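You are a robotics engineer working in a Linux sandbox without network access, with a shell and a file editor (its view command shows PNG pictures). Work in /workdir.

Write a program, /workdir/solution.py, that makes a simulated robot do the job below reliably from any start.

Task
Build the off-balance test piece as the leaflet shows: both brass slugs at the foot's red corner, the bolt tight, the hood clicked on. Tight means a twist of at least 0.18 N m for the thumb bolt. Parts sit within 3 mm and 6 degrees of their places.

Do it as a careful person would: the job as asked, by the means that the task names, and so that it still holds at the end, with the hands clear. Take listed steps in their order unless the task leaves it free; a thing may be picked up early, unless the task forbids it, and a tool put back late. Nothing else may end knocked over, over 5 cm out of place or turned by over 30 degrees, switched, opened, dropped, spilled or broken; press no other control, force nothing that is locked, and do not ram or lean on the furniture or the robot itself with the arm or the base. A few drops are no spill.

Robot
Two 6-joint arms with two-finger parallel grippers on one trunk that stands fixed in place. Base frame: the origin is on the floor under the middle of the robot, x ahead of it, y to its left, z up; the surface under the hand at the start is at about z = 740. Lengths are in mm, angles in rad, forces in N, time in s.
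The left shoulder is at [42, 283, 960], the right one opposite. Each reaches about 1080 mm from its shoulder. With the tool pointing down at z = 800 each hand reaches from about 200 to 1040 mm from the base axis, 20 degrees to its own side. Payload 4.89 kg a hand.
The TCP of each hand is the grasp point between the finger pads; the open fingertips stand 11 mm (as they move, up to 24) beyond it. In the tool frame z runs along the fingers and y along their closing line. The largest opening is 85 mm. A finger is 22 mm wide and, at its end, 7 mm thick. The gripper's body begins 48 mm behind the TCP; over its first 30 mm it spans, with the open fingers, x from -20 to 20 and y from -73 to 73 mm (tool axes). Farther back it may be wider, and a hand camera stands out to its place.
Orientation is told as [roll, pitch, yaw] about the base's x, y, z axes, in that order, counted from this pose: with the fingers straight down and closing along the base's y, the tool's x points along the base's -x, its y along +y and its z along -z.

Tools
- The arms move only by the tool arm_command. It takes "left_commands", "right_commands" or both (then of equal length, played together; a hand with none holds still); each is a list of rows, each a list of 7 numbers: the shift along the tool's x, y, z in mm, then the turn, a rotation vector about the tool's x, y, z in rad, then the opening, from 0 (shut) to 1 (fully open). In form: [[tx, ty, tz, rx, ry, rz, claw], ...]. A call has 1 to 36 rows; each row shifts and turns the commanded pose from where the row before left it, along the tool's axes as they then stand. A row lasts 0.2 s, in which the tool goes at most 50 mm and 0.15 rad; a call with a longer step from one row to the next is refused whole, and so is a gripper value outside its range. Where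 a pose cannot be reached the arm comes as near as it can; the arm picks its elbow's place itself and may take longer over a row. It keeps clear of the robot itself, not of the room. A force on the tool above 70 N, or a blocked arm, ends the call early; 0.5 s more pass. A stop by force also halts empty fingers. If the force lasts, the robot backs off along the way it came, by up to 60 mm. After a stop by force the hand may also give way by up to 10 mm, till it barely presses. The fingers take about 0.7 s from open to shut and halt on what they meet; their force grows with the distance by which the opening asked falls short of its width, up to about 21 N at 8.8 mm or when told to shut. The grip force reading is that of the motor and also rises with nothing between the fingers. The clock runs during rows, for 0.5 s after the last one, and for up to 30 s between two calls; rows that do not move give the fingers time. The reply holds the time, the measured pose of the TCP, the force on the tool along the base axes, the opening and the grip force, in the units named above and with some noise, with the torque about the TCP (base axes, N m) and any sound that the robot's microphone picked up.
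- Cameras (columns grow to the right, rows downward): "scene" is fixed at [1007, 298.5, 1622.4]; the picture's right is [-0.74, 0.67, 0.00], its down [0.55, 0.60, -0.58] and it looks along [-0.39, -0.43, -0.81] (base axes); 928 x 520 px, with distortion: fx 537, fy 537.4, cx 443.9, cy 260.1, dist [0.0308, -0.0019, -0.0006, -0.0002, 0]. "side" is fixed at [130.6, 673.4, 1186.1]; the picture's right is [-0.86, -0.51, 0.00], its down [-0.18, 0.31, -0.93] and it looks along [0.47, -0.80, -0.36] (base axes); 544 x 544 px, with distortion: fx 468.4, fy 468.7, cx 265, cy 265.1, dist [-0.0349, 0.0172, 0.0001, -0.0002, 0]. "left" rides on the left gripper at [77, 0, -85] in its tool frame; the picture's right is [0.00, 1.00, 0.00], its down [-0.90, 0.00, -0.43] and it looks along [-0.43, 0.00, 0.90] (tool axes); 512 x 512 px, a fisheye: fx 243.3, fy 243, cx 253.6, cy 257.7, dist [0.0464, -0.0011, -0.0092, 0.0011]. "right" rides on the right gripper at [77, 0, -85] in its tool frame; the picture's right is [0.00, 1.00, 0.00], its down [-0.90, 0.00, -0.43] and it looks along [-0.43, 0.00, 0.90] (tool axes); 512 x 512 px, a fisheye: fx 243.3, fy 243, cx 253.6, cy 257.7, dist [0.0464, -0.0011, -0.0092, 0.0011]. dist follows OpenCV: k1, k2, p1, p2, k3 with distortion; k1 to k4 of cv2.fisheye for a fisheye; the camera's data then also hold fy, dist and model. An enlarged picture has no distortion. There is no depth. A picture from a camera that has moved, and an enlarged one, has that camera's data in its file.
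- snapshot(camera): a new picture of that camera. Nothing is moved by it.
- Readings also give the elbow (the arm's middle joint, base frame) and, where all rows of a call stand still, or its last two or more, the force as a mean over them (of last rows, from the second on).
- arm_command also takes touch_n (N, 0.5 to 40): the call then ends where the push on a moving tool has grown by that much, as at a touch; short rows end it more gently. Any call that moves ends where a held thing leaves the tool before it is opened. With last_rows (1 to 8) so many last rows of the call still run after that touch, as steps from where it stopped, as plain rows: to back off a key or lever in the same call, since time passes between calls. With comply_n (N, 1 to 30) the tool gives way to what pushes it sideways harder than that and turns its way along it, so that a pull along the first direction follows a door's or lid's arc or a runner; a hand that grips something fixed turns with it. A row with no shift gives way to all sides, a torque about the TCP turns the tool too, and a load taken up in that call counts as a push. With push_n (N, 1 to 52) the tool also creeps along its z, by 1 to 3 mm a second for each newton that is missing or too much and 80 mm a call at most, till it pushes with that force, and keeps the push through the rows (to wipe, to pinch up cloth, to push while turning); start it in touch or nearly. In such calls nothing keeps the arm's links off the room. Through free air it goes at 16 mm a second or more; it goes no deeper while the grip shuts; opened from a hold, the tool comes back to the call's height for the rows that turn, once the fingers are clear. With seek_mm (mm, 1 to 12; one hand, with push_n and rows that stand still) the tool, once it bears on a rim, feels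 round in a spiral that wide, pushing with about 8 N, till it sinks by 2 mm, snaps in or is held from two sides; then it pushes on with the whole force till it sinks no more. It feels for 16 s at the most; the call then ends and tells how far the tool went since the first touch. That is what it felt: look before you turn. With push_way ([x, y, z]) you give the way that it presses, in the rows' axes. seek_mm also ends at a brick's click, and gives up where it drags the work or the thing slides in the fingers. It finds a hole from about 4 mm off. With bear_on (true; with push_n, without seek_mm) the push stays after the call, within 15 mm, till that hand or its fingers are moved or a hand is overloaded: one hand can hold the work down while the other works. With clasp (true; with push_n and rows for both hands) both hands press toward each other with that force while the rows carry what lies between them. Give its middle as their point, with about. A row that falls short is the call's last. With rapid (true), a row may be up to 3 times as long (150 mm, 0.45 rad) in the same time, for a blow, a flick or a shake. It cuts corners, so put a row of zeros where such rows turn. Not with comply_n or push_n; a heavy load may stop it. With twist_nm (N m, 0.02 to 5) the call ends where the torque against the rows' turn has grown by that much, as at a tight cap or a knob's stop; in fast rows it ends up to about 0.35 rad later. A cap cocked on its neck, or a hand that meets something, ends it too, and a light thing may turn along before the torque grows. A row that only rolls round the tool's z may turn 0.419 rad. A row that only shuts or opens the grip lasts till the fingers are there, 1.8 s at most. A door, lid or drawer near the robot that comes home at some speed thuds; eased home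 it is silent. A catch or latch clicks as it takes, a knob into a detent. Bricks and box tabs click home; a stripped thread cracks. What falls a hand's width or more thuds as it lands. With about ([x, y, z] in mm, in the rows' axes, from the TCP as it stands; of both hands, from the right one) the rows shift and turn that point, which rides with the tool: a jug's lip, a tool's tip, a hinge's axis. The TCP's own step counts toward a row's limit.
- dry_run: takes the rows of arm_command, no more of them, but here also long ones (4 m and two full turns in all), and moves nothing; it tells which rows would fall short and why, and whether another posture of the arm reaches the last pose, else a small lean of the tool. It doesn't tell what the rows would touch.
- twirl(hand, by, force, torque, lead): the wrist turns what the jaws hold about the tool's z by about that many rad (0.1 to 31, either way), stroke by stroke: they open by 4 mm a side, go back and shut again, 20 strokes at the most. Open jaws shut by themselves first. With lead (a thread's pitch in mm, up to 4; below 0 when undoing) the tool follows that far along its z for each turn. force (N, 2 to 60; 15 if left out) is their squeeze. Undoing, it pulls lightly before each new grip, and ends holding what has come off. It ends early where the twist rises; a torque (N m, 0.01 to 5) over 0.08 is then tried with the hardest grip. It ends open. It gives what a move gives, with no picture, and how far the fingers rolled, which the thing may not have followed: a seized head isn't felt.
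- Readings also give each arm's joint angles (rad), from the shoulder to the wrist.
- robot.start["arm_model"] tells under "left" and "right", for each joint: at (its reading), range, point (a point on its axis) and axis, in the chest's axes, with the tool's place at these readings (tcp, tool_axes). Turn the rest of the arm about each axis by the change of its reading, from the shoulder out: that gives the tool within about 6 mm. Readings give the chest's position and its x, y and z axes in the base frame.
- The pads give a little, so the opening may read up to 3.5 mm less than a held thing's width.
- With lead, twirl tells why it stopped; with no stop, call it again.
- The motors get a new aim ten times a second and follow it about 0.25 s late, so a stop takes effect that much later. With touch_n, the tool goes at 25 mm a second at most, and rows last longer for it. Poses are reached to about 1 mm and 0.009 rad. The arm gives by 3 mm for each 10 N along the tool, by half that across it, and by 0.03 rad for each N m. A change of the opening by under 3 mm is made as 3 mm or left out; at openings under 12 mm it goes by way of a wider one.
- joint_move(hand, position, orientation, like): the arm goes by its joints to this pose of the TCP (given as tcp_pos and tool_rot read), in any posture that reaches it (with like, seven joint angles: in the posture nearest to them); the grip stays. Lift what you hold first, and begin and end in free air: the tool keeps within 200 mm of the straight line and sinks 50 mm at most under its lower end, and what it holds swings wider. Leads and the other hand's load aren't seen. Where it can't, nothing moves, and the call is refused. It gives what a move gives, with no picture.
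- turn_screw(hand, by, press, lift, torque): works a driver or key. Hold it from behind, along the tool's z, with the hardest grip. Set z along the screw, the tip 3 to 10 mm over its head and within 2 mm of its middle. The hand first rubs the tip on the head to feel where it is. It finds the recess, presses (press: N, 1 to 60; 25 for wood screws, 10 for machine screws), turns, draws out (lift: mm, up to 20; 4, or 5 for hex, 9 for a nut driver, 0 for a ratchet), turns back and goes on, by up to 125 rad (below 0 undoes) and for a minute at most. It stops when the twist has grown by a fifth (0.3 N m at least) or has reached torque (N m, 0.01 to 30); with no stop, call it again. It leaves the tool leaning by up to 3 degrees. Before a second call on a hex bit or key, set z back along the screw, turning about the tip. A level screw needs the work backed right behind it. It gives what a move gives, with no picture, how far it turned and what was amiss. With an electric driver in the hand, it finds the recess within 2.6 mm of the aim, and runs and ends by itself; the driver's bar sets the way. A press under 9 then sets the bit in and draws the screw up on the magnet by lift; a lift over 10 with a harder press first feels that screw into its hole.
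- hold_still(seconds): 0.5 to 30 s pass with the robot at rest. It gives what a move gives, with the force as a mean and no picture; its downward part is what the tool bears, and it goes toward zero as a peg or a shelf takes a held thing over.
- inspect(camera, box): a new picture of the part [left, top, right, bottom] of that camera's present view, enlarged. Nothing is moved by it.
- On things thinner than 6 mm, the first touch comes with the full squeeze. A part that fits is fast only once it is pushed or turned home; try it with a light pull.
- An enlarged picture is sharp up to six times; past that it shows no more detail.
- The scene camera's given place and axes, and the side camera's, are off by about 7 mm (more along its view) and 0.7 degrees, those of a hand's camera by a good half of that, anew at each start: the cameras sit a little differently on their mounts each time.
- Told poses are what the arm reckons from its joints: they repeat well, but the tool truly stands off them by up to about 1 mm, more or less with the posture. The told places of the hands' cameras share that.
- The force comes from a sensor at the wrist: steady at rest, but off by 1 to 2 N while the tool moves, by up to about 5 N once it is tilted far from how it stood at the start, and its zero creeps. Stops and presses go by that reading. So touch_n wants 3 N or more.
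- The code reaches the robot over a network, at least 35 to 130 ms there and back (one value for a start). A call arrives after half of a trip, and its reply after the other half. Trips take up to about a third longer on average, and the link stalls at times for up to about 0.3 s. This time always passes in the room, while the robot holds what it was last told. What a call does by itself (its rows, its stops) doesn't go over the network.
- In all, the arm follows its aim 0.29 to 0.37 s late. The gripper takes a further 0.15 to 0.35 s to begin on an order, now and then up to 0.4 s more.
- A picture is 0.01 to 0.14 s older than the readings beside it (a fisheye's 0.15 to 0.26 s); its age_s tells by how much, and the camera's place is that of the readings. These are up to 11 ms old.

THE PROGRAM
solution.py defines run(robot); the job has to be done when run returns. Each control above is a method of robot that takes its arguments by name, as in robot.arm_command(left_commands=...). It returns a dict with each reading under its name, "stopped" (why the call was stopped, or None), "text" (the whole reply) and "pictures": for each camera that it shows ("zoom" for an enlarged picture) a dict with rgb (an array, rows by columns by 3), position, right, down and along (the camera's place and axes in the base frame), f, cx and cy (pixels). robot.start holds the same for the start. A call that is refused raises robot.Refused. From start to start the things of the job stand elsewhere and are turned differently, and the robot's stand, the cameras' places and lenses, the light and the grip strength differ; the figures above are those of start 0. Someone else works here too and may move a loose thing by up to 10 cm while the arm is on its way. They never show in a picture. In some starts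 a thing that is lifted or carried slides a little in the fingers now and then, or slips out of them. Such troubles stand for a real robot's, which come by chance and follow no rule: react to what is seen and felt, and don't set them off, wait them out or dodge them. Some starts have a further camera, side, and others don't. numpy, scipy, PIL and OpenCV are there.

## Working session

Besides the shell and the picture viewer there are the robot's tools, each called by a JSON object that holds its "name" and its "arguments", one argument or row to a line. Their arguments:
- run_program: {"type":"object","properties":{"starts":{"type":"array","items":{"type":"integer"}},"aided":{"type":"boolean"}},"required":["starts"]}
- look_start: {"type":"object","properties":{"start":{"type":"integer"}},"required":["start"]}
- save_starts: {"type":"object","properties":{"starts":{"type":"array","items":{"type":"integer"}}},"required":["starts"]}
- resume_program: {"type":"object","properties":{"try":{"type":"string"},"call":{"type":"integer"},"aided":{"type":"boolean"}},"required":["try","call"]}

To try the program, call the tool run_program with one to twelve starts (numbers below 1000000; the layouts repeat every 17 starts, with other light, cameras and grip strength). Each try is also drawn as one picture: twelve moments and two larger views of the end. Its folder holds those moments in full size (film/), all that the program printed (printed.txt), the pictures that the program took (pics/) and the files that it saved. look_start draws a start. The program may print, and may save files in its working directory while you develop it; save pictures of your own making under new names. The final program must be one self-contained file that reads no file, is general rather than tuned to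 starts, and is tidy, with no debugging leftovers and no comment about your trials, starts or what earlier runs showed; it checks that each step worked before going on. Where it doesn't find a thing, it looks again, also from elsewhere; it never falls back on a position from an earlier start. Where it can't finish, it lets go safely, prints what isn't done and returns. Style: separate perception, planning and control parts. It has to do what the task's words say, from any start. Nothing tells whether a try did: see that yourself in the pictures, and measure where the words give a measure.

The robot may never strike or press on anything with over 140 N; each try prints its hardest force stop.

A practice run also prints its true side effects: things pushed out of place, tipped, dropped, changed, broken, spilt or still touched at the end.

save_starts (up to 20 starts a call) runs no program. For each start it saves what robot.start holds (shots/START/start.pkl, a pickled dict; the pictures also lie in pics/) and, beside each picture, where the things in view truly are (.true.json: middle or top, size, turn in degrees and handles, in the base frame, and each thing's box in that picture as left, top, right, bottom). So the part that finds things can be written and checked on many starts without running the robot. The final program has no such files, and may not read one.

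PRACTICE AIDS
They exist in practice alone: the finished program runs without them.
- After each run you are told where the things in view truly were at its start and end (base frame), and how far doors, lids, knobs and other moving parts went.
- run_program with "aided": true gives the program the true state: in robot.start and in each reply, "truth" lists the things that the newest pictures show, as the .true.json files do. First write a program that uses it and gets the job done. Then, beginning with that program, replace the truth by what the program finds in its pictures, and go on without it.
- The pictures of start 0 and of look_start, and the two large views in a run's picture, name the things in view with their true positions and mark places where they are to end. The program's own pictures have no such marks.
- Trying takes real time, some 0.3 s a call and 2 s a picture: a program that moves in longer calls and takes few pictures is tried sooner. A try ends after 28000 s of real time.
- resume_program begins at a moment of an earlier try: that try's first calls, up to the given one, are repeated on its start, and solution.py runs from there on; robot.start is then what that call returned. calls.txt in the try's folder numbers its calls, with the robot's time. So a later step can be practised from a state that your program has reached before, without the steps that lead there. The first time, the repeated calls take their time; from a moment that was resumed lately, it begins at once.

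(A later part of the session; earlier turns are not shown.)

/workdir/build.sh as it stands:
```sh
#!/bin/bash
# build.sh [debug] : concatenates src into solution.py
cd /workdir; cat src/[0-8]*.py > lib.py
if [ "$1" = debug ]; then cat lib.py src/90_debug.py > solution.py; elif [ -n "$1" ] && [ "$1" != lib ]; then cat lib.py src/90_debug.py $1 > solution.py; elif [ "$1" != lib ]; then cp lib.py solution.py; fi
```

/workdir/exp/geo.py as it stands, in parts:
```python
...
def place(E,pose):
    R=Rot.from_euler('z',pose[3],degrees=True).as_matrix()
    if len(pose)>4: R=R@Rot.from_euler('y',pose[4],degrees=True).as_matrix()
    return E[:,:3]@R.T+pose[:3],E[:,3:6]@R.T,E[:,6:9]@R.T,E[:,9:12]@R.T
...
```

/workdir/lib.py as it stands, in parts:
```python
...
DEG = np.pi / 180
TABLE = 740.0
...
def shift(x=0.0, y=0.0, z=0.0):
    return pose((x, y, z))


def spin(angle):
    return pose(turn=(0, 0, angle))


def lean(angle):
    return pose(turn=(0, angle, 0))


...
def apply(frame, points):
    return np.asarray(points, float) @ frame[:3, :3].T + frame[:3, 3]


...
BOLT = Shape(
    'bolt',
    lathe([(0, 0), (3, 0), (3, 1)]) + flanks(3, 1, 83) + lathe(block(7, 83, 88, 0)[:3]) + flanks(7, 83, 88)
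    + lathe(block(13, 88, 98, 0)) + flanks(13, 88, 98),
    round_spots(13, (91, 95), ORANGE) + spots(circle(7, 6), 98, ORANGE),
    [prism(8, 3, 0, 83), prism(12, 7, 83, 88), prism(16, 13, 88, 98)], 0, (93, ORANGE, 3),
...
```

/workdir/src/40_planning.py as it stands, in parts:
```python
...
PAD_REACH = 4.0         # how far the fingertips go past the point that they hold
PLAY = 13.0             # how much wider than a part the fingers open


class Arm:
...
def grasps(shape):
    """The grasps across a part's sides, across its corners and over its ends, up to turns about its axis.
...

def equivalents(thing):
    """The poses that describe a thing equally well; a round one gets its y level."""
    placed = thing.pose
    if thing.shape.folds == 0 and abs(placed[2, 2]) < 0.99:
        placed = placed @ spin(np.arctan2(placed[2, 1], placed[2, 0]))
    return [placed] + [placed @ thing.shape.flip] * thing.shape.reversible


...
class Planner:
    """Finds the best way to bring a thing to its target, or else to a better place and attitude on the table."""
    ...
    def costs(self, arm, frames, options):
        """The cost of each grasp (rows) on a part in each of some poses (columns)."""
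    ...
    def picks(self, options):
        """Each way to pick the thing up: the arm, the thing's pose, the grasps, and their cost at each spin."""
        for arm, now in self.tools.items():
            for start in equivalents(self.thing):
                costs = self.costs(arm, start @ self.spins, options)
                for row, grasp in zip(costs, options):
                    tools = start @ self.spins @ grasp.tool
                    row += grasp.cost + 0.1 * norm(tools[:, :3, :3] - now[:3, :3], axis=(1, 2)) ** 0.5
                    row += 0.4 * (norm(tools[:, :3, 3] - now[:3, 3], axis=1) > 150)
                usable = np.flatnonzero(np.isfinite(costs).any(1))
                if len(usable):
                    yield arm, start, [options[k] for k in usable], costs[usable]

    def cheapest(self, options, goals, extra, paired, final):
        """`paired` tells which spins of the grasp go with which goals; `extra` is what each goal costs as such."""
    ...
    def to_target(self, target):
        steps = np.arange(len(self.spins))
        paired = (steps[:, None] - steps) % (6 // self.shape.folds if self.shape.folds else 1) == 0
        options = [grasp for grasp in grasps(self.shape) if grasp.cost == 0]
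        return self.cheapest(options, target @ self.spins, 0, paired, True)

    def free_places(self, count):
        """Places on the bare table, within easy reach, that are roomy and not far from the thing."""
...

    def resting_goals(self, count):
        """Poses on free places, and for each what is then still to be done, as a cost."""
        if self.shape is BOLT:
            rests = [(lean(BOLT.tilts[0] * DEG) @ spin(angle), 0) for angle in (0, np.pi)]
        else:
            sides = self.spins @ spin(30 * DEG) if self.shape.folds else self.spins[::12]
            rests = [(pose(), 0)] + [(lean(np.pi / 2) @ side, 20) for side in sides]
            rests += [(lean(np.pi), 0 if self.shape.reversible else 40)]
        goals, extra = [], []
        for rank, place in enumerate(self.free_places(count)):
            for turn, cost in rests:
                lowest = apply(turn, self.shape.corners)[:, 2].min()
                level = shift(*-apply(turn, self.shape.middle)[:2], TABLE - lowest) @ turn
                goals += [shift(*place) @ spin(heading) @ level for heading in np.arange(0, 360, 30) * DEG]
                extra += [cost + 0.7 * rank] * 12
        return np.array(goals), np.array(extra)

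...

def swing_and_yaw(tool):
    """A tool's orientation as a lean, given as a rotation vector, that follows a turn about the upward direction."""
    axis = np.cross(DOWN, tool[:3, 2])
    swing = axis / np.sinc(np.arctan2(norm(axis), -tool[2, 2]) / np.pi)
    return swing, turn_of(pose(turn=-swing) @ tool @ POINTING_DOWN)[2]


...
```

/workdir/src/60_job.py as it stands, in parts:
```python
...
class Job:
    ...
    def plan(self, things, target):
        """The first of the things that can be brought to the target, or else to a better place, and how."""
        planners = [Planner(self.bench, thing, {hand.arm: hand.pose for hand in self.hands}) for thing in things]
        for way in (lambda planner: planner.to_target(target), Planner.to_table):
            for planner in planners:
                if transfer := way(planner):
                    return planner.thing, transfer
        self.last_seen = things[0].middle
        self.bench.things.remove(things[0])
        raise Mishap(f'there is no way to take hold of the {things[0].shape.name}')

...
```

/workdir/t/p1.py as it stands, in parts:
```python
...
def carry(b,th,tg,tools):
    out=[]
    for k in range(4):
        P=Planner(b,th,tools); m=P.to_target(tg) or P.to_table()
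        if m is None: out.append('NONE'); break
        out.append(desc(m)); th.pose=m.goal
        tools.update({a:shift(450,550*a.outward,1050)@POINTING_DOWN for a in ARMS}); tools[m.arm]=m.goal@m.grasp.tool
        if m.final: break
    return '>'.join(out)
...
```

```bash
cd /workdir && python - <<'EOF'
import re
p='src/40_planning.py'; s=open(p).read()
a=s.index("    def resting_goals(self, count):"); b=s.index("def swing_and_yaw")
new='''    def rests(self, place):
        """The poses in which the thing can be left on a place."""
        for tilt in BOLT.tilts if self.shape is BOLT else (0, 90) if self.shape.reversible else (0, 90, 180):
            turn = lean(tilt * DEG) @ spin(30 * DEG if self.shape.folds else 0)
            lowest = apply(turn, self.shape.corners)[:, 2].min()
            level = shift(*-apply(turn, self.shape.middle)[:2], TABLE - lowest) @ turn
            for heading in range(0, 60 if tilt in (0, 180) else 360, 30):
                yield shift(*place) @ spin(heading * DEG) @ level

    def to_table(self, target):
        """The first transfer of the cheapest way that leads to the target by regrasps on the table."""
        rests = [(rank, rest) for rank, place in enumerate(self.free_places(3)) for rest in self.rests(place)]
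        if not rests:
            return None
        sixths = self.spins[::len(self.spins) // 6]
        frames = np.array([np.concatenate([same @ sixths for same in equivalents(self.shape, rest)])
                           for _, rest in rests])
        goals, detour = frames.reshape(-1, 4, 4), np.array([REGRASP + 0.7 * rank for rank, _ in rests])
        options = grasps(self.shape)
        own = np.tile([grasp.cost for grasp in options], len(self.tools))
        holding = np.vstack([self.costs(arm, goals, options) for arm in self.tools])
        holding = holding.reshape(len(own), len(rests), -1).min(2)
        ending = np.vstack([self.costs(arm, target @ self.spins, options) for arm in self.tools]).min(1)
        ending[own > 0] = np.inf
        to_go = np.full(len(rests), np.inf)
        for _ in range(3):
            putting = np.minimum(ending, (holding + to_go).min(1))
            to_go = detour + (holding + (own + putting)[:, None]).min(0)
        return self.cheapest(options, goals, np.repeat(to_go, frames.shape[1]), True, False)


'''
s=s[:a]+new+s[b:]
s=s.replace('''def equivalents(thing):
    """The poses that describe a thing equally well; a round one gets its y level."""
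    placed = thing.pose
    if thing.shape.folds == 0 and abs(placed[2, 2]) < 0.99:
        placed = placed @ spin(np.arctan2(placed[2, 1], placed[2, 0]))
    return [placed] + [placed @ thing.shape.flip] * thing.shape.reversible
''','''def equivalents(shape, placed):
    """The poses that describe a part equally well; a round one gets its y level."""
    if shape.folds == 0 and abs(placed[2, 2]) < 0.99:
        placed = placed @ spin(np.arctan2(placed[2, 1], placed[2, 0]))
    return [placed] + [placed @ shape.flip] * shape.reversible
''')
s=s.replace("for start in equivalents(self.thing):","for start in equivalents(self.shape, self.thing.pose):")
s=s.replace("PLAY = 13.0             # how much wider than a part the fingers open\n","PLAY = 13.0             # how much wider than a part the fingers open\nREGRASP = 10.0          # the cost of putting a part down and taking it again\n")
open(p,'w').write(s)
p='src/60_job.py'; s=open(p).read()
s=s.replace('''        for way in (lambda planner: planner.to_target(target), Planner.to_table):
            for planner in planners:
                if transfer := way(planner):''','''        for way in (Planner.to_target, Planner.to_table):
            for planner in planners:
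                if transfer := way(planner, target):''')
open(p,'w').write(s)
EOF
sed -i 's/or P.to_table()/or P.to_table(tg)/' t/p1.py; ./build.sh lib; cd t; export OMP_NUM_THREADS=1; (python p3.py 1 60 > p3.out 2>&1 &) ; python p1.py
```

```text
18 5.1 alu:l0/0(21/3) alu:l0/0(-13/19) bra:l0/0(-5/-55) car:l0/0(5/4) gre:r0/0(-26/-4) gre:l0/0(19/19) bra:r0/0(-31/73) kee:l0/0(30/4) sle:r0/0(20/12) end:r0/0(-8/12) bol:r*w26 6/6(-56/-79)>r38/45(84/-3) hoo:r0/0(-16/72)
19 1.6 alu:r0/0(-42/-1) alu:r2/0(8/-2) bra:r0/0(-10/76) car:r0/0(4/15) gre:r0/0(3/-1) gre:r0/0(-16/-2) bra:r0/0(-8/76) kee:r0/0(29/-45) sle:r0/0(-44/15) end:r0/0(31/15) bol:r39/45(158/-0) hoo:r0/0(-35/75)
20 5.3 alu:l4/0(13/2) alu:l2/0(-20/18) bra:l0/0(13/-56) car:l0/0(14/3) gre:l0/0(-11/2) gre:l*w14 45/45(102/41)>l0/0(14/18) bra:l0/0(-6/-56) kee:l0/0(7/3) sle:r0/0(7/6) end:r0/0(32/6) bol:l39/45(-124/-12) hoo:r0/0(-4/6)
21 1.6 alu:l0/0(5/4) alu:l0/0(-12/4) bra:l0/0(-18/-69) car:l0/0(-31/-10) gre:l0/0(-0/4) gre:l0/0(-4/4) bra:l0/0(7/-69) kee:l0/0(-86/-10) sle:l0/0(-12/-10) end:r0/0(9/3) bol:l39/45(129/-10) hoo:r0/0(-10/123)
22 1.6 alu:l0/0(-3/7) alu:l0/0(-8/8) bra:l0/0(-4/-66) car:l0/0(-65/-7) gre:l0/0(-14/7) gre:l0/0(-4/8) bra:l0/0(5/-66) kee:l0/0(4/-7) sle:r0/0(13/7) end:r0/0(4/7) bol:r39/45(-54/21) hoo:r0/0(44/7)
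23 5.1 alu:l0/0(16/7) alu:l0/0(-8/8) bra:l0/0(-12/-66) car:l0/0(-19/-7) gre:l0/0(14/7) gre:l1/0(-4/8) bra:l0/0(3/-66) kee:l0/0(-0/-7) sle:r0/0(13/7) end:l0/0(22/-7) bol:r*w26 16/7(-55/-2)>r38/45(-1/21) hoo:r0/0(44/7)
24 1.7 alu:l0/0(21/1) alu:r0/0(-19/-3) bra:l0/0(16/-57) car:r0/0(9/-47) gre:r0/0(-56/-3) gre:l3/0(16/17) bra:r0/0(-32/74) kee:r0/0(-4/13) sle:r0/0(2/13) end:r0/0(-7/13) bol:r39/45(-20/-2) hoo:r0/0(3/73)
25 4.9 alu:l0/0(9/-4) alu:l0/0(-4/12) bra:l0/0(-11/-62) car:l0/0(-24/-3) gre:l0/0(-10/-4) gre:l0/0(-21/12) bra:l0/0(21/-62) kee:l0/0(-8/-3) sle:r0/0(4/3) end:r0/0(20/3) bol:r*w26 7/6(36/-1)>r38/45(-0/18) hoo:r0/0(-1/-57)
26 1.6 alu:r0/0(-36/-2) alu:l0/0(17/17) bra:r0/0(-24/74) car:r0/0(41/-47) gre:r0/0(-62/-2) gre:r0/0(-9/-3) bra:l0/0(12/-57) kee:l0/0(6/2) sle:r0/0(-19/13) end:r0/0(64/13) bol:r39/45(-48/-2) hoo:r0/0(-42/13)
27 5.0 alu:r0/0(-19/3) alu:r0/0(-11/2) bra:l0/0(13/-56) car:r0/0(-15/18) gre:r0/0(4/3) gre:r0/0(2/2) bra:r0/0(58/79) kee:r15/15(25/-45) sle:r0/0(18/18) end:r0/0(9/18) bol:r*w26 6/6(93/3)>r38/45(2/3) hoo:r0/0(88/-42)
28 5.0 alu:l0/0(4/-6) alu:l0/0(-11/10) bra:l1/0(-8/-64) car:l0/0(6/-5) gre:l0/0(-15/-6) gre:l0/0(-23/10) bra:l0/0(16/-64) kee:l15/15(24/-5) sle:r0/0(-17/5) end:r0/0(22/5) bol:r*w26 9/8(3/83)>r38/45(-78/20) hoo:r0/0(-1/65)
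29 12.4 alu:l0/0(10/1) alu:r0/0(-24/-11) bra:l0/0(9/-57) car:r0/0(-29/5) gre:l0/0(12/1) gre:l*w14 1/0(-65/32)>l*w14 45/45(18/-71)>l0/0(-14/17) bra:r0/0(-21/66) kee:l0/0(19/2) sle:r0/0(3/5) end:r0/0(38/5) bol:r*w6 7/6(-13/-81)>r38/45(76/21) hoo:r0/0(14/5)
30 1.7 alu:l0/0(21/-1) alu:l3/0(-16/15) bra:l0/0(1/-59) car:r0/0(-15/-53) gre:r0/0(-63/7) gre:l0/0(14/15) bra:r0/0(-34/68) kee:r0/0(58/7) sle:r0/0(25/7) end:r0/0(-3/7) bol:r39/45(40/23) hoo:r0/0(6/67)
31 1.6 alu:r0/0(-42/3) alu:r0/0(-11/2) bra:l0/0(-18/-56) car:r0/0(-30/-42) gre:r0/0(-59/3) gre:r0/0(-7/2) bra:r0/0(-9/79) kee:r15/15(12/-45) sle:r0/0(-2/18) end:r0/0(-57/18) bol:r39/45(-141/3) hoo:r0/0(47/-102)
32 1.6 alu:l0/0(17/-5) alu:l0/0(-23/11) bra:l0/0(-12/-62) car:r0/0(-38/3) gre:l0/0(12/-5) gre:l2/0(-18/11) bra:l0/0(11/-62) kee:l0/0(-81/-4) sle:r0/0(8/3) end:r0/0(-21/3) bol:r39/45(17/18) hoo:r0/0(53/3)
33 5.7 alu:l*w14 15/15(1/2)>l0/0(2/-1) alu:l0/0(10/15) bra:l0/0(-5/-59) car:r0/0(5/14) gre:r0/0(9/-1) gre:l0/0(-15/15) bra:r0/0(-21/75) kee:r0/0(26/-46) sle:r0/0(9/14) end:r0/0(36/14) bol:r39/45(-75/-1) hoo:r0/0(63/-46)
34 5.8 alu:l0/0(7/5) alu:l0/0(-2/6) bra:l0/0(10/-68) car:r0/0(12/1) gre:l0/0(13/5) gre:l0/0(60/6) bra:l0/0(-13/-68) kee:l0/0(-36/-9) sle:r0/0(-26/1) end:r0/0(32/1) bol:r*w26 6/6(109/-25)>r38/45(-15/16) hoo:r0/0(-35/61)
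```

```bash
cd /workdir && ./build.sh debug && sleep 200; cat t/p3.out
```

```text
(no output)
```

{"name": "run_program", "arguments": {
  "starts": [35,36,37,38,40,63],
  "aided": true
}}

```text
start 35: the program ran to its end; ended at 1652 s after 570 calls; force stops 1, the hardest at 75 N; side effects: none; picture: runs/011_start35/film.png
truly, at the start (base frame, mm): brass slug middle [580.0, 50.0, 761.0], turned -90.0 degrees; aluminium slug middle [512.0, 100.0, 756.0], turned -45.0 degrees; aluminium slug middle [630.0, 100.0, 761.0], turned -90.0 degrees; brass slug middle [549.0, 206.0, 756.0], turned -73.0 degrees; green plastic slug middle [580.0, 100.0, 761.0], turned -90.0 degrees; green plastic slug middle [683.0, 24.0, 756.0], turned 174.0 degrees; slug carrier middle [788.0, 120.0, 759.0], turned 52.0 degrees; slug keeper middle [769.0, 249.0, 750.0], turned 87.0 degrees; six-sided sleeve middle [600.0, -304.0, 781.0], turned -42.0 degrees; end plate middle [753.0, -19.0, 751.0], turned -168.0 degrees; thumb bolt middle [723.0, -352.0, 748.0], turned -62.0 degrees; marker hood middle [456.0, -364.0, 753.0], turned 153.0 degrees; test piece foot middle [595.0, -100.0, 762.0], turned -90.0 degrees; tennis ball middle [658.0, 303.0, 777.0], turned 64.0 degrees; small red dish middle [658.0, 303.0, 750.0], turned -116.0 degrees; test piece leaflet middle [1001.0, -46.0, 873.0], turned -88.0 degrees
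truly, at the end (base frame, mm): brass slug middle [478.0, -319.0, 770.0], turned -98.0 degrees; aluminium slug middle [499.0, -335.0, 770.0], turned -102.0 degrees; aluminium slug middle [502.0, -309.0, 770.0], turned 176.0 degrees; brass slug middle [478.0, -319.0, 807.0], turned 114.0 degrees; green plastic slug middle [502.0, -309.0, 807.0], turned 157.0 degrees; green plastic slug middle [499.0, -335.0, 807.0], turned 91.0 degrees; slug carrier middle [493.0, -321.0, 790.0], turned -68.0 degrees; slug keeper middle [493.0, -321.0, 818.0], turned 52.0 degrees; six-sided sleeve middle [493.0, -320.0, 793.0], turned -128.0 degrees; end plate middle [493.0, -320.0, 839.0], turned 111.0 degrees; thumb bolt middle [493.0, -320.0, 815.0], turned 27.0 degrees; marker hood middle [493.0, -320.0, 856.0], turned 171.0 degrees; test piece foot middle [493.0, -320.0, 756.0], turned 173.0 degrees; tennis ball middle [658.0, 303.0, 777.0], turned 64.0 degrees; small red dish middle [658.0, 303.0, 750.0], turned -116.0 degrees
711 the right hand did not get to its place (out of reach)
752 the hood is not where it was
795 the hood is not where it was
889 the hood is not where it was
935 the hood is not where it was
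1131 there is no way to take hold of the hood
1253 the hood is not where it was
1373 the hood is not where it was
1494 the hood is not where it was
1648 the hood is not where it was
1648 Stopped: the hood could not be put in.
1652 Not done: hood clicked on.

start 36: the program ran to its end; ended at 1194 s after 397 calls; force stops 1, the hardest at 74 N; side effects: none; picture: runs/011_start36/film.png
truly, at the start (base frame, mm): brass slug middle [563.0, -56.0, 756.0], turned 21.0 degrees; aluminium slug middle [379.0, 43.0, 756.0], turned -127.0 degrees; aluminium slug middle [665.0, -34.0, 756.0], turned 75.0 degrees; brass slug middle [690.0, 2.0, 756.0], turned 111.0 degrees; green plastic slug middle [452.0, -41.0, 756.0], turned -23.0 degrees; green plastic slug middle [645.0, 6.0, 756.0], turned -174.0 degrees; slug carrier middle [424.0, -169.0, 759.0], turned 140.0 degrees; slug keeper middle [378.0, 126.0, 750.0], turned -103.0 degrees; six-sided sleeve middle [699.0, -158.0, 781.0], turned 26.0 degrees; end plate middle [655.0, -466.0, 751.0], turned -47.0 degrees; thumb bolt middle [606.0, -360.0, 748.0], turned -24.0 degrees; marker hood middle [421.0, -420.0, 753.0], turned 124.0 degrees; tennis ball middle [653.0, 179.0, 777.0], turned 62.0 degrees; small red dish middle [653.0, 179.0, 750.0], turned -118.0 degrees; test piece foot middle [545.0, -150.0, 762.0], turned -90.0 degrees
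truly, at the end (base frame, mm): brass slug middle [451.0, -342.0, 770.0], turned -7.0 degrees; aluminium slug middle [477.0, -335.0, 770.0], turned 128.0 degrees; aluminium slug middle [470.0, -361.0, 770.0], turned -29.0 degrees; brass slug middle [451.0, -342.0, 807.0], turned 82.0 degrees; green plastic slug middle [470.0, -360.0, 807.0], turned -143.0 degrees; green plastic slug middle [477.0, -334.0, 807.0], turned 82.0 degrees; slug carrier middle [466.0, -346.0, 790.0], turned 45.0 degrees; slug keeper middle [466.0, -346.0, 818.0], turned 45.0 degrees; six-sided sleeve middle [466.0, -346.0, 793.0], turned -16.0 degrees; end plate middle [466.0, -346.0, 839.0], turned -137.0 degrees; thumb bolt middle [466.0, -345.0, 815.0], turned 32.0 degrees; marker hood middle [466.0, -346.0, 856.0], turned 164.0 degrees; test piece foot middle [466.0, -345.0, 756.0], turned 165.0 degrees
665 the hood does not go into its place
711 the hood is not where it was
752 the hood is not where it was
790 the hood is not where it was
1033 the hood is not where it was
1076 the hood is not where it was
1128 the hood is not where it was
1144 there is no way to take hold of the hood
1176 the hood is not where it was
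1182 there is no way to take hold of the hood
1182 Stopped: the hood could not be put in.
1194 Not done: hood clicked on.

start 37: the program ran to its end; ended at 1990 s after 650 calls; force stops 1, the hardest at 70 N; side effects: none; picture: runs/011_start37/film.png
truly, at the start (base frame, mm): brass slug middle [468.0, 57.0, 756.0], turned -60.0 degrees; aluminium slug middle [530.0, 200.0, 761.0], turned -90.0 degrees; aluminium slug middle [652.0, 153.0, 756.0], turned 68.0 degrees; brass slug middle [580.0, 200.0, 761.0], turned -90.0 degrees; green plastic slug middle [497.0, 129.0, 756.0], turned -148.0 degrees; green plastic slug middle [578.0, 24.0, 747.0], turned 0.0 degrees; slug carrier middle [651.0, 8.0, 759.0], turned 49.0 degrees; slug keeper middle [743.0, 159.0, 750.0], turned -63.0 degrees; six-sided sleeve middle [762.0, -73.0, 781.0], turned -96.0 degrees; end plate middle [748.0, 34.0, 751.0], turned 177.0 degrees; thumb bolt middle [592.0, -151.0, 748.0], turned 10.0 degrees; marker hood middle [493.0, -270.0, 753.0], turned -122.0 degrees; tennis ball middle [657.0, 335.0, 777.0], turned 62.0 degrees; test piece foot middle [545.0, -50.0, 762.0], turned -90.0 degrees; small red dish middle [657.0, 335.0, 750.0], turned -118.0 degrees
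truly, at the end (base frame, mm): brass slug middle [475.0, -225.0, 754.0], turned -8.0 degrees; aluminium slug middle [480.0, -188.0, 781.0], turned -9.0 degrees; aluminium slug middle [458.0, -184.0, 768.0], turned 171.0 degrees; brass slug middle [480.0, -188.0, 755.0], turned 171.0 degrees; green plastic slug middle [475.0, -225.0, 781.0], turned 171.0 degrees; green plastic slug middle [452.0, -221.0, 768.0], turned -9.0 degrees; slug carrier middle [469.0, -207.0, 768.0], turned -9.0 degrees; slug keeper middle [465.0, -235.0, 768.0], turned -9.0 degrees; six-sided sleeve middle [469.0, -210.0, 768.0], turned -9.0 degrees; end plate middle [462.0, -255.0, 768.0], turned 171.0 degrees; thumb bolt middle [466.0, -231.0, 768.0], turned 171.0 degrees; marker hood middle [459.0, -272.0, 768.0], turned -9.0 degrees; tennis ball middle [657.0, 335.0, 777.0], turned 62.0 degrees; small red dish middle [657.0, 335.0, 750.0], turned -118.0 degrees
714 the right hand did not get to its place (out of reach)
761 the hood is not where it was
809 the hood is not where it was
861 the hood is not where it was
1028 the hood is not where it was
1265 the hood is not where it was
1492 the hood is not where it was
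1685 there is no way to take hold of the hood
1742 the hood is not where it was
1956 Stopped: the hood is not to be found.
1990 Not done: hood clicked on.

start 38: the program ran to its end; ended at 1166 s after 434 calls; force stops 1, the hardest at 70 N; side effects: none; picture: runs/011_start38/film.png
truly, at the start (base frame, mm): brass slug middle [480.0, 113.0, 756.0], turned 122.0 degrees; aluminium slug middle [546.0, 251.0, 756.0], turned 17.0 degrees; aluminium slug middle [730.0, 250.0, 761.0], turned -90.0 degrees; brass slug middle [582.0, 316.0, 756.0], turned 86.0 degrees; green plastic slug middle [570.0, 183.0, 756.0], turned -159.0 degrees; green plastic slug middle [771.0, 90.0, 756.0], turned -143.0 degrees; slug carrier middle [842.0, 128.0, 759.0], turned 18.0 degrees; slug keeper middle [837.0, 250.0, 750.0], turned 91.0 degrees; six-sided sleeve middle [713.0, -42.0, 781.0], turned -38.0 degrees; end plate middle [644.0, -355.0, 751.0], turned -58.0 degrees; thumb bolt middle [883.0, -51.0, 748.0], turned -69.0 degrees; marker hood middle [663.0, -161.0, 753.0], turned 121.0 degrees; tennis ball middle [596.0, 429.0, 777.0], turned 56.0 degrees; small red dish middle [596.0, 429.0, 750.0], turned -124.0 degrees; test piece foot middle [695.0, 50.0, 762.0], turned -90.0 degrees
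truly, at the end (base frame, mm): brass slug middle [661.0, -124.0, 807.0], turned -80.0 degrees; aluminium slug middle [670.0, -149.0, 770.0], turned -56.0 degrees; aluminium slug middle [688.0, -128.0, 770.0], turned 141.0 degrees; brass slug middle [662.0, -123.0, 770.0], turned -119.0 degrees; green plastic slug middle [688.0, -129.0, 807.0], turned 73.0 degrees; green plastic slug middle [670.0, -149.0, 807.0], turned 93.0 degrees; slug carrier middle [673.0, -134.0, 790.0], turned -101.0 degrees; slug keeper middle [673.0, -134.0, 818.0], turned -101.0 degrees; six-sided sleeve middle [673.0, -134.0, 793.0], turned -162.0 degrees; end plate middle [673.0, -133.0, 839.0], turned -163.0 degrees; thumb bolt middle [673.0, -133.0, 815.0], turned -41.0 degrees; marker hood middle [673.0, -133.0, 856.0], turned 139.0 degrees; tennis ball middle [596.0, 429.0, 777.0], turned 56.0 degrees; small red dish middle [596.0, 429.0, 750.0], turned -124.0 degrees
646 the right hand did not get to its place (out of reach)
695 the hood is not where it was
733 the hood is not where it was
737 the right hand did not get to its place (out of reach)
740 the right hand did not get to its place (out of reach)
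795 there is no way to take hold of the hood
879 there is no way to take hold of the hood
964 there is no way to take hold of the hood
1048 there is no way to take hold of the hood
1132 there is no way to take hold of the hood
1132 Stopped: the hood could not be put in.
1166 Not done: hood clicked on.

start 40: the program ran to its end; ended at 780 s after 303 calls; force stops 0; side effects: none; picture: runs/011_start40/film.png
truly, at the start (base frame, mm): brass slug middle [590.0, 114.0, 756.0], turned 76.0 degrees; aluminium slug middle [557.0, 149.0, 756.0], turned -84.0 degrees; aluminium slug middle [730.0, 200.0, 761.0], turned -90.0 degrees; brass slug middle [730.0, 250.0, 761.0], turned -90.0 degrees; green plastic slug middle [589.0, 155.0, 756.0], turned 10.0 degrees; green plastic slug middle [730.0, 150.0, 761.0], turned -90.0 degrees; slug carrier middle [576.0, -23.0, 759.0], turned 11.0 degrees; slug keeper middle [815.0, 277.0, 750.0], turned 179.0 degrees; six-sided sleeve middle [616.0, -121.0, 781.0], turned 149.0 degrees; end plate middle [853.0, 89.0, 751.0], turned 8.0 degrees; thumb bolt middle [839.0, -4.0, 748.0], turned 140.0 degrees; marker hood middle [723.0, -269.0, 753.0], turned -75.0 degrees; tennis ball middle [587.0, 383.0, 777.0], turned 125.0 degrees; test piece foot middle [695.0, 0.0, 762.0], turned -90.0 degrees; small red dish middle [587.0, 383.0, 750.0], turned -55.0 degrees
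truly, at the end (base frame, mm): brass slug middle [695.0, -15.0, 813.0], turned 1.0 degrees; aluminium slug middle [709.0, 7.0, 776.0], turned -99.0 degrees; aluminium slug middle [682.0, 7.0, 776.0], turned -91.0 degrees; brass slug middle [695.0, -15.0, 776.0], turned -165.0 degrees; green plastic slug middle [708.0, 8.0, 813.0], turned 41.0 degrees; green plastic slug middle [682.0, 8.0, 813.0], turned -92.0 degrees; slug carrier middle [695.0, 0.0, 796.0], turned 29.0 degrees; slug keeper middle [695.0, 0.0, 824.0], turned 149.0 degrees; six-sided sleeve middle [695.0, 0.0, 799.0], turned 149.0 degrees; end plate middle [695.0, 0.0, 845.0], turned -33.0 degrees; thumb bolt middle [695.0, 0.0, 821.0], turned 42.0 degrees; marker hood middle [695.0, 0.0, 862.0], turned -93.0 degrees; tennis ball middle [587.0, 383.0, 777.0], turned 125.0 degrees; small red dish middle [587.0, 383.0, 750.0], turned -55.0 degrees
389 the bolt is not where it was
772 the right hand did not get to its place (out of reach)
780 The test piece is built.

start 63: the program ran to its end; ended at 989 s after 314 calls; force stops 1, the hardest at 70 N; side effects: tp foot tipped; picture: runs/011_start63/film.png
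truly, at the start (base frame, mm): brass slug middle [647.0, -52.0, 756.0], turned -93.0 degrees; aluminium slug middle [502.0, 207.0, 756.0], turned -11.0 degrees; aluminium slug middle [716.0, 8.0, 756.0], turned -161.0 degrees; brass slug middle [712.0, 179.0, 756.0], turned -9.0 degrees; green plastic slug middle [451.0, 197.0, 756.0], turned 79.0 degrees; green plastic slug middle [562.0, 25.0, 747.0], turned -89.0 degrees; slug carrier middle [748.0, -154.0, 759.0], turned -139.0 degrees; slug keeper middle [779.0, 119.0, 750.0], turned -55.0 degrees; six-sided sleeve middle [517.0, -159.0, 781.0], turned -45.0 degrees; end plate middle [577.0, -410.0, 751.0], turned 23.0 degrees; thumb bolt middle [702.0, -247.0, 751.0], turned -10.0 degrees; marker hood middle [402.0, -191.0, 753.0], turned -92.0 degrees; test piece foot middle [545.0, -50.0, 762.0], turned -90.0 degrees; tennis ball middle [421.0, 326.0, 777.0], turned 94.0 degrees; small red dish middle [421.0, 326.0, 750.0], turned -86.0 degrees; test piece leaflet middle [962.0, -47.0, 873.0], turned -90.0 degrees
truly, at the end (base frame, mm): brass slug middle [473.0, -167.0, 754.0], turned -58.0 degrees; aluminium slug middle [504.0, -147.0, 781.0], turned -58.0 degrees; aluminium slug middle [492.0, -128.0, 768.0], turned 120.0 degrees; brass slug middle [504.0, -148.0, 755.0], turned -58.0 degrees; green plastic slug middle [473.0, -167.0, 781.0], turned 122.0 degrees; green plastic slug middle [461.0, -148.0, 767.0], turned -58.0 degrees; slug carrier middle [483.0, -152.0, 768.0], turned -58.0 degrees; slug keeper middle [459.0, -167.0, 768.0], turned -58.0 degrees; six-sided sleeve middle [481.0, -154.0, 768.0], turned -58.0 degrees; end plate middle [442.0, -178.0, 768.0], turned -58.0 degrees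; thumb bolt middle [462.0, -165.0, 768.0], turned 122.0 degrees; marker hood middle [427.0, -187.0, 768.0], turned -58.0 degrees; tennis ball middle [421.0, 326.0, 777.0], turned 94.0 degrees; small red dish middle [421.0, 326.0, 750.0], turned -86.0 degrees
294 the green slug looks different each time
484 the bolt looks different each time
809 the hood does not go into its place
856 the hood is not where it was
907 the hood is not where it was
953 the left hand did not get to its place (out of reach)
958 the left hand did not get to its place (out of reach)
963 the left hand did not get to its place (out of reach)
968 the left hand did not get to its place (out of reach)
973 the left hand did not get to its place (out of reach)
978 the left hand did not get to its place (out of reach)
983 the left hand did not get to its place (out of reach)
983 Stopped: the hood could not be put in.
988 Not done: hood clicked on.
```

```bash
cd /workdir; cat t/p3.out; grep -n "STEP bolt" runs/011_*/log.txt; awk '/STEP bolt/{f=1} f' runs/011_start35/log.txt | head -120 | cut -c1-260
```

```text
26 brass slug 90 [662.05   1.08 747.25] r*w14 0/0(-3/-2)>r*w14 45/45(-1/-2)>r0/0(-2/74) 10.1
20 bolt 83.5 [ 624.95 -204.17  748.77] r*w26 6/6(96/8)>r38/45(5/22) 3.4
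32 green slug 90 [602.98 154.92 759.25] l*w14 45/45(43/42)>l0/0(20/11) 5.8
28 brass slug 90 [772.07 144.31 747.25] r*w14 45/45(136/56)>l0/0(17/-64) 5.1
29 keeper 180 [629.81 -37.38 749.38] r*w58 30/60(136/1)>r*w58 30/60(2/-10)>r0/0(2/5) 7.7
31 green slug 90 [707.11  12.42 759.25] l*w14 45/45(57/-24)>r0/0(-20/2) 5.7
18 sleeve 90 [ 634.74 -242.2   768.  ] r*w65 45/45(-74/-53)>r0/0(-11/12) 6.0
25 aluminium slug 90 [478.47  91.4  747.25] l*w14 45/45(-3/-8)>l0/0(-7/12) 5.9
23 brass slug 90 [560.74  42.13 747.25] l*w14 45/45(121/-6)>l0/0(-5/-66) 6.0
31 green slug 90 [622.05 -12.24 747.25] r*w14 0/0(-95/10)>r*w14 45/45(5/11)>r0/0(10/3) 10.5
29 bolt 83.5 [ 545.85 -154.29  748.77] r*w6 6/6(26/9)>r38/45(4/21) 3.3
33 carrier 180 [ 781.79 -153.23  758.3 ] r*w58 45/45(-71/28)>r*w58 45/45(13/28)>r0/0(-5/-46) 9.6
27 aluminium slug 90 [709.23 -70.81 747.25] NONE 3.2
[(('alu', 90, 'FAIL'), 1), (('alu', 90, 2), 7), (('alu', 90, 3), 1), (('bol', 83.5, 1), 3), (('bol', 83.5, 2), 3), (('bra', 90, 2), 9), (('bra', 90, 3), 2), (('car', np.int64(180), 3), 2), (('end', np.int64(180), 3), 2), (('end', np.int64(90), 3), 2), (('gre', 90, 2), 10), (('gre', 90, 3), 5), (('hoo', np.int64(180), 3), 1), (('hoo', np.int64(90), 2), 1), (('hoo', np.int64(90), 3), 1), (('kee', np.int64(180), 3), 1), (('kee', np.int64(90), 2), 1), (('sle', 90, 2), 8)]
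runs/011_start35/log.txt:260: 371.9 ==== STEP bolt
runs/011_start36/log.txt:254: 343.8 ==== STEP bolt
runs/011_start37/log.txt:273: 404.0 ==== STEP bolt
runs/011_start38/log.txt:256: 347.9 ==== STEP bolt
runs/011_start40/log.txt:257: 353.0 ==== STEP bolt
runs/011_start63/log.txt:299: 460.8 ==== STEP bolt
 371.9 ==== STEP bolt
 371.9 PLAN bolt [ 723.5 -351.7  748.8] right table [ 780.  -478.7  743.2] w 26 tilts 6 6 q7 [-56.4 -79.5]
 380.1     r 18  [ 704.4 -315.3  818.4] F [-0.6, 0.2, 0.1] Tz 0.0 w 38.9  
 380.1   shot 52 look_closely
 380.1 REFINE bolt 0.55 [-0.6 -0.4 -0.  -0.  -0.  -0.4] tilt 83.5
 380.1 TRUE [ 722.5 -351.6  748.8] [([723.0, -352.0, 748.0], -62.0, 83)]
 380.1 PLAN bolt [ 722.5 -351.6  748.8] right table [ 780.  -478.7  743.2] w 26 tilts 6 6 q7 [-56.9 -79.5]
 386.3     r 11 {'touch_n': 5} [ 703.7 -315.9  772.8] F [-0.4, -0.3, 0.4] Tz 0.0 w 38.9  
 387.6     r 1  [ 703.7 -315.9  772.8] F [0.1, -0.5, 0.8] Tz -0.01 w 25.6  
 390.7     r 12  [ 779.6 -389.6  787.9] F [-0.5, -0.6, -0.3] Tz -0.01 w 25.6  
 390.7   shot 53 hover
 390.7 INHAND bolt [-0.1  0.   0.4 -0.   0.1 -0. ] edges 0.50
 390.7 GOAL [ 0.  0.  0. -0. -0.  0.]
 392.2     r 3  [ 779.7 -389.2  788.7] F [-0.5, -0.5, 0.1] Tz 0.0 w 25.6  
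 394.6     r 8 {'touch_n': 4} [ 781.2 -389.7  772.6] F [-0.5, -0.3, 1.5] Tz -0.01 w 25.6 stopped in row 8 (right hand): the force on the tool changed by as much as was asked; the commanded pose now l 
 394.6 LOWER True [ 1.3 -0.2 -0.2 -0.1 -0.   0.2]
 395.9     r 1  [ 781.2 -389.7  772.6] F [-0.1, -0.3, 0.4] Tz 0.01 w 39.3  
 397.4     r 4  [ 780.6 -389.6  817.4] F [-0.1, -0.8, 0.1] Tz 0.0 w 39.3  
 397.4 PLAN bolt [ 780.  -430.   748.8] right final w 26 tilts 38 45 q7 [83.7 -3.4]
 404.2     r 30  [ 780.5 -374.3  814. ] F [-0.9, -0.4, -0.3] Tz 0.1 w 39.3  
 404.2   shot 54 look_closely
 404.2 REFINE bolt 0.49 [ 1.6 -0.  -0.  -0.   0.   0.9] tilt 83.5
 404.2 TRUE [ 782.4 -430.5  748.8] [([781.0, -431.0, 748.0], -90.0, 83)]
 404.2 PLAN bolt [ 782.4 -430.5  748.8] right final w 26 tilts 38 45 q7 [84.9 -3.4]
 407.3     r 11 {'touch_n': 5} [ 781.  -375.2  769.2] F [-0.9, -0.8, -0.3] Tz 0.11 w 39.3  
 408.8     r 1  [ 781.1 -375.2  769.2] F [-0.8, -0.5, -0.1] Tz 0.12 w 25.6  
 414.1     r 23  [ 580.2 -101.8  975. ] F [0.4, -1.1, -1.3] Tz 0.18 w 25.6  
 414.1   shot 55 hover
 414.1 INHAND bolt [ 0.   0.2  1.2 -0.1 -0.1  0.1] edges 0.31
 414.1 GOAL [ 1.3 -0.2  0.  -0.   0.   0.1]
 415.6     r 3  [ 581.7 -103.2  975.1] F [0.0, -0.9, -1.5] Tz 0.16 w 25.6  
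 417.7     r 36 {'touch_n': 4} [ 581.9 -103.   961.9] F [0.4, -0.9, -0.6] Tz 0.17 w 25.6 stopped in row 8 (right hand): the force on the tool changed by as much as was asked; the commanded pose now l 
 419.0     r 3  [ 581.8 -102.8  965. ] F [0.3, -0.8, -1.6] Tz 0.15 w 25.6  
 420.2     r 3  [ 583.4 -103.   965.1] F [-0.1, -1.3, -1.3] Tz 0.2 w 25.6  
 427.6     r 34 {'touch_n': 4} [ 582.6 -103.4  884.5] F [-0.3, -1.0, 0.0] Tz 0.17 w 25.6 stopped in row 34 (right hand): the force on the tool changed by as much as was asked; the commanded pose now  
 427.6 LOWER True [ 0.8 -0.6  0.8 -0.2  0.1  0.2]
 429.1     r 1  [ 583.3 -102.8  884.4] F [0.0, -1.0, -0.8] Tz 0.17 w 39.3  
 430.3     r 3  [ 583.2 -103.9  929.6] F [0.1, -1.2, -1.4] Tz 0.19 w 39.3  
 430.3   shot 56 confirm
 430.3 SITS True bolt 0.47 [ 47.  98. 100.] [-0.1 -0.1  0.  -0.   0.2 -0. ]
 433.9     r 13  [595.1 -98.8 930.3] F [-0.3, -0.3, 0.1] Tz 0.01 w 39.3  
 436.3     r 9 {'touch_n': 6} [595.3 -99.6 884.8] F [-0.1, -0.3, 0.5] Tz 0.0 w 39.3  
 501.7     r 0 {'hand': 'right', 'by': 16, 'force': 15, 'torque': 0.28, 'lead': 1.0} [594.5 -99.7 882.6] F [0.0, -0.3, -0.3] Tz 0.02 w 38.0  ['fingers rolled: 16.005', 'strokes: 7']
 502.9     r 3 {'touch_n': 6} [595.4 -99.6 885.9] F [-0.3, -0.6, 0.0] Tz 0.01 w 38.4  
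 575.6     r 0 {'hand': 'right', 'by': 16, 'force': 15, 'torque': 0.28, 'lead': 1.0} [594.8 -99.7 883. ] F [-0.2, -0.4, 0.4] Tz 0.03 w 38.4 the twist at the wrist rose to the torque asked for ['fingers rolled: 15.394', 'strokes: 8']
 576.6     r 2 {'touch_n': 6} [594.5 -99.4 885.8] F [-0.7, -0.5, -0.5] Tz 0.01 w 38.4  
 578.1     r 1  [594.5 -99.3 885.9] F [-0.6, -0.5, 0.4] Tz 0.0 w 26.0  
 579.4     r 3  [594.5 -99.4 885.9] F [-0.5, -0.3, 0.0] Tz 0.0 w 26.0  
 580.6     r 3  [594.5 -99.4 885.9] F [-0.4, -0.9, -0.6] Tz 0.06 w 26.0  
 581.9     r 3  [594.4 -99.5 885.9] F [-0.5, -0.4, -0.5] Tz 0.15 w 26.0  
 583.1     r 3  [594.4 -99.5 885.9] F [-0.4, -0.5, -0.4] Tz 0.16 w 26.0  
 584.4     r 3  [594.4 -99.5 885.9] F [0.0, -0.2, -0.5] Tz 0.2 w 26.0  
 585.8     r 3  [594.4 -99.5 885.9] F [-0.1, -0.7, -0.2] Tz 0.17 w 26.0  
 587.0     r 3  [594.4 -99.4 885.9] F [-0.2, -0.8, -0.6] Tz 0.19 w 26.0  
 588.3     r 3  [594.4 -99.4 885.9] F [-0.4, -0.5, -0.8] Tz 0.17 w 26.0  
 589.6     r 3  [594.4 -99.4 885.9] F [-0.4, -0.7, -0.6] Tz 0.2 w 26.0  
 590.8     r 3  [594.3 -99.4 885.9] F [0.0, -0.9, -0.8] Tz 0.17 w 26.0  
 592.1     r 3  [594.3 -99.4 885.9] F [-0.5, -0.6, -0.6] Tz 0.18 w 26.0  
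 593.4     r 3  [594.3 -99.4 885.9] F [-0.4, -0.6, -0.3] Tz 0.21 w 26.0  
 594.6     r 3  [594.3 -99.4 885.9] F [-0.3, -0.7, -0.5] Tz 0.19 w 26.0  
 595.9     r 3  [594.3 -99.4 885.9] F [-0.5, -0.5, -0.5] Tz 0.16 w 26.0  
 597.1     r 3  [594.3 -99.4 885.9] F [-0.5, -0.4, -0.5] Tz 0.21 w 26.0  
 597.1 TWIST 0.21
 598.4     r 1  [594.3 -99.4 885.9] F [-0.8, -0.5, -0.3] Tz 0.02 w 39.3  
 599.9     r 4  [595.6 -99.6 930.5] F [-0.4, -0.8, -0.4] Tz 0.01 w 39.3  
 602.3     r 9 {'touch_n': 6} [595.  -99.9 885.7] F [-0.2, -0.5, 0.2] Tz 0.02 w 39.3  
 615.5     r 0 {'hand': 'right', 'by': 16, 'force': 15, 'torque': 0.28, 'lead': 1.0} [595.  -99.7 885.7] F [-0.5, -0.4, 0.4] Tz 0.02 w 38.4 the twist at the wrist rose to the torque asked for ['fingers rolled: 0.0', 'strokes: 2']
 616.3     r 1 {'touch_n': 6} [595.  -99.7 885.7] F [-0.3, -0.4, 0.5] Tz 0.02 w 38.4  
 617.6     r 1  [595.  -99.7 885.8] F [-0.2, -0.5, 0.5] Tz 0.04 w 25.6  
 618.9     r 3  [595.  -99.7 885.8] F [-0.3, -0.5, 0.7] Tz 0.02 w 25.6  
 620.1     r 3  [595.  -99.7 885.8] F [-0.1, -0.5, 0.3] Tz 0.05 w 25.6  
 621.4     r 3  [595.  -99.6 885.8] F [-0.2, -0.4, 0.2] Tz 0.04 w 25.6  
 622.7     r 3  [595.  -99.7 885.8] F [0.0, -0.4, 0.3] Tz 0.15 w 25.6  
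 623.9     r 3  [594.9 -99.7 885.8] F [0.1, -0.5, 0.2] Tz 0.21 w 25.6  
 625.2     r 3  [594.9 -99.7 885.8] F [-0.1, -0.7, 0.4] Tz 0.2 w 25.6  
 626.5     r 3  [594.9 -99.7 885.8] F [-0.5, -0.6, 0.2] Tz 0.26 w 25.6  
 627.7     r 3  [594.9 -99.7 885.8] F [-0.3, -0.9, 0.1] Tz 0.23 w 25.6  
 629.0     r 3  [594.9 -99.7 885.8] F [-0.2, -0.6, -0.1] Tz 0.27 w 25.6  
 630.2     r 3  [594.8 -99.7 885.8] F [-0.3, -0.6, 0.0] Tz 0.24 w 25.6  
 631.5     r 3  [594.8 -99.7 885.8] F [-0.2, -0.7, -0.2] Tz 0.29 w 25.6  
 632.8     r 3  [594.8 -99.7 885.8] F [-0.2, -1.0, -0.3] Tz 0.26 w 25.6  
 634.0     r 3  [594.8 -99.7 885.8] F [0.0, -1.0, -0.2] Tz 0.29 w 25.6  
 635.3     r 3  [594.8 -99.7 885.8] F [-0.1, -0.9, -0.3] Tz 0.28 w 25.6  
 636.5     r 3  [594.7 -99.7 885.8] F [0.0, -0.8, -0.3] Tz 0.28 w 25.6  
 636.5 TWIST 0.26999999999999996
 637.8     r 1  [594.7 -99.6 885.8] F [0.3, -1.0, -0.1] Tz 0.02 w 39.3  
 639.2     r 4  [595.1 -99.2 930.3] F [0.2, -0.7, 0.0] Tz 0.01 w 39.3  
 639.2   shot 57 confirm
 639.2 SITS True bolt 0.74 [ 74.  98. 100.] [ 0.  -0.1 -0.1  0.   0.1 -0. ]
 639.2 ==== STEP hood
 639.2 PLAN hood [ 455.9 -364.   753.5] right final w 56 tilts 0 0 q7 [-15.7  71.6]
 643.9     r 15  [ 456.3 -364.2  814.4] F [0.0, -0.3, 0.0] Tz 0.03 w 69.3  
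 643.9   shot 58 look_closely
 643.9 REFINE hood 0.73 [ 0.1  0.   0.  -0.  -0.   0.1] tilt 0.0
 643.9 TRUE [ 455.7 -363.7  753.5] [([456.0, -364.0, 753.0], 153.0, 0)]
 643.9 PLAN hood [ 455.7 -363.7  753.5] right final w 56 tilts 0 0 q7 [-15.6  71.6]
 647.3     r 12 {'touch_n': 5} [ 455.8 -363.4  769.8] F [-0.1, -0.6, -0.1] Tz 0.02 w 69.3  
 649.2     r 1  [ 455.7 -363.4  770. ] F [-0.2, -0.6, 0.0] Tz 0.02 w 56.1  
 654.6     r 23  [594.  -98.2 913.6] F [-0.4, -0.5, -0.2] Tz 0.02 w 56.1  
 654.6   shot 59 hover
 654.6 INHAND hood [-0.2 -0.2  4.6 -0.1 -0.  -0. ] edges 0.70
 654.6 GOAL [-0.3  0.   0.   0.  -0.   0.1]
 656.1     r 3  [594.6 -98.8 913.5] F [-0.4, 0.1, -0.4] Tz 0.02 w 56.1  
 659.3     r 14 {'touch_n': 6} [595.1 -99.6 888.6] F [0.2, -0.5, 1.7] Tz 0.01 w 56.1 stopped in row 13 (right hand): the force on the tool changed by as much as was asked; the commanded pose now  
 660.6     r 3 {'push_n': 8, 'comply_n': 2} [594.9 -99.8 888.5] F [0.4, 0.7, 8.0] Tz -0.02 w 56.1  
 661.6     r 4 {'touch_n': 6, 'comply_n': 3} [594.8 -99.8 888.5] F [-0.1, -0.1, 2.1] Tz 0.01 w 56.1 stopped in row 3 (right hand): the force on the tool changed by as much as was asked; the commanded pose now l 
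 678.8     r 3 {'push_n': 8, 'seek_mm': 3} [ 596.4 -100.   884.7] F [-1.8, -0.2, 8.3] Tz 0.07 w 56.1  ['the right tool went since the first touch: [1.3, 0.1, -4.0]']
 680.0     r 2 {'touch_n': 6, 'comply_n': 3} [596.4 -99.8 884. ] F [-1.3, -0.4, 1.9] Tz 0.01 w 56.1 stopped in row 2 (right hand): the force on the tool changed by as much as was asked; the commanded pose now l ['heard: snap']
 682.5     r 8 {'touch_n': 26} [596.4 -99.7 884. ] F [-0.4, -0.8, 1.5] Tz -0.02 w 56.1 stopped in row 8 (right hand): the force on the tool changed by as much as was asked; the commanded pose now l 
 682.5 LOWER False [ 1.6 -0.4  1.1 -0.2  0.6 -1.6]
 685.0     r 9  [595.2 -99.2 919.2] F [0.2, -0.9, -4.7] Tz 0.02 w 56.1  
 685.0   shot 60 hover
 685.0 INHAND hood [-0.2 -0.2  0.5 -0.  -0.4  0.1] edges 0.73
 685.0 GOAL [ 0.7  0.3  0.   0.  -0.   0.1]
 686.5     r 3  [595.5 -99.3 919.3] F [0.0, -0.4, -4.4] Tz 0.03 w 56.1  
 690.0     r 16 {'touch_n': 6} [595.2 -99.6 890.5] F [-0.5, -0.3, -2.9] Tz 0.01 w 56.1 stopped in row 15 (right hand): the force on the tool changed by as much as was asked; the commanded pose now  
 691.3     r 3 {'push_n': 8, 'comply_n': 2} [594.9 -99.2 890.2] F [-1.7, 0.2, 3.7] Tz -0.02 w 56.1  
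 692.3     r 4 {'touch_n': 6, 'comply_n': 3} [594.9 -99.2 890. ] F [-0.5, -0.4, -1.7] Tz 0.02 w 56.1 stopped in row 3 (right hand): the force on the tool changed by as much as was asked; the commanded pose now l 
 704.9     r 3 {'push_n': 8, 'seek_mm': 3} [594.9 -99.7 883.9] F [-0.2, -0.4, -1.5] Tz 0.03 w 56.1 stopped in row 3 (right hand): it sank and bears again, or is held from two sides; the commanded pose is now t ['the right tool went since the first touch: [-0.3
 706.1     r 2 {'touch_n': 6, 'comply_n': 3} [594.9 -99.6 883.9] F [-0.5, -0.3, -1.8] Tz 0.03 w 56.1 stopped in row 2 (right hand): the force on the tool changed by as much as was asked; the commanded pose now l 
```

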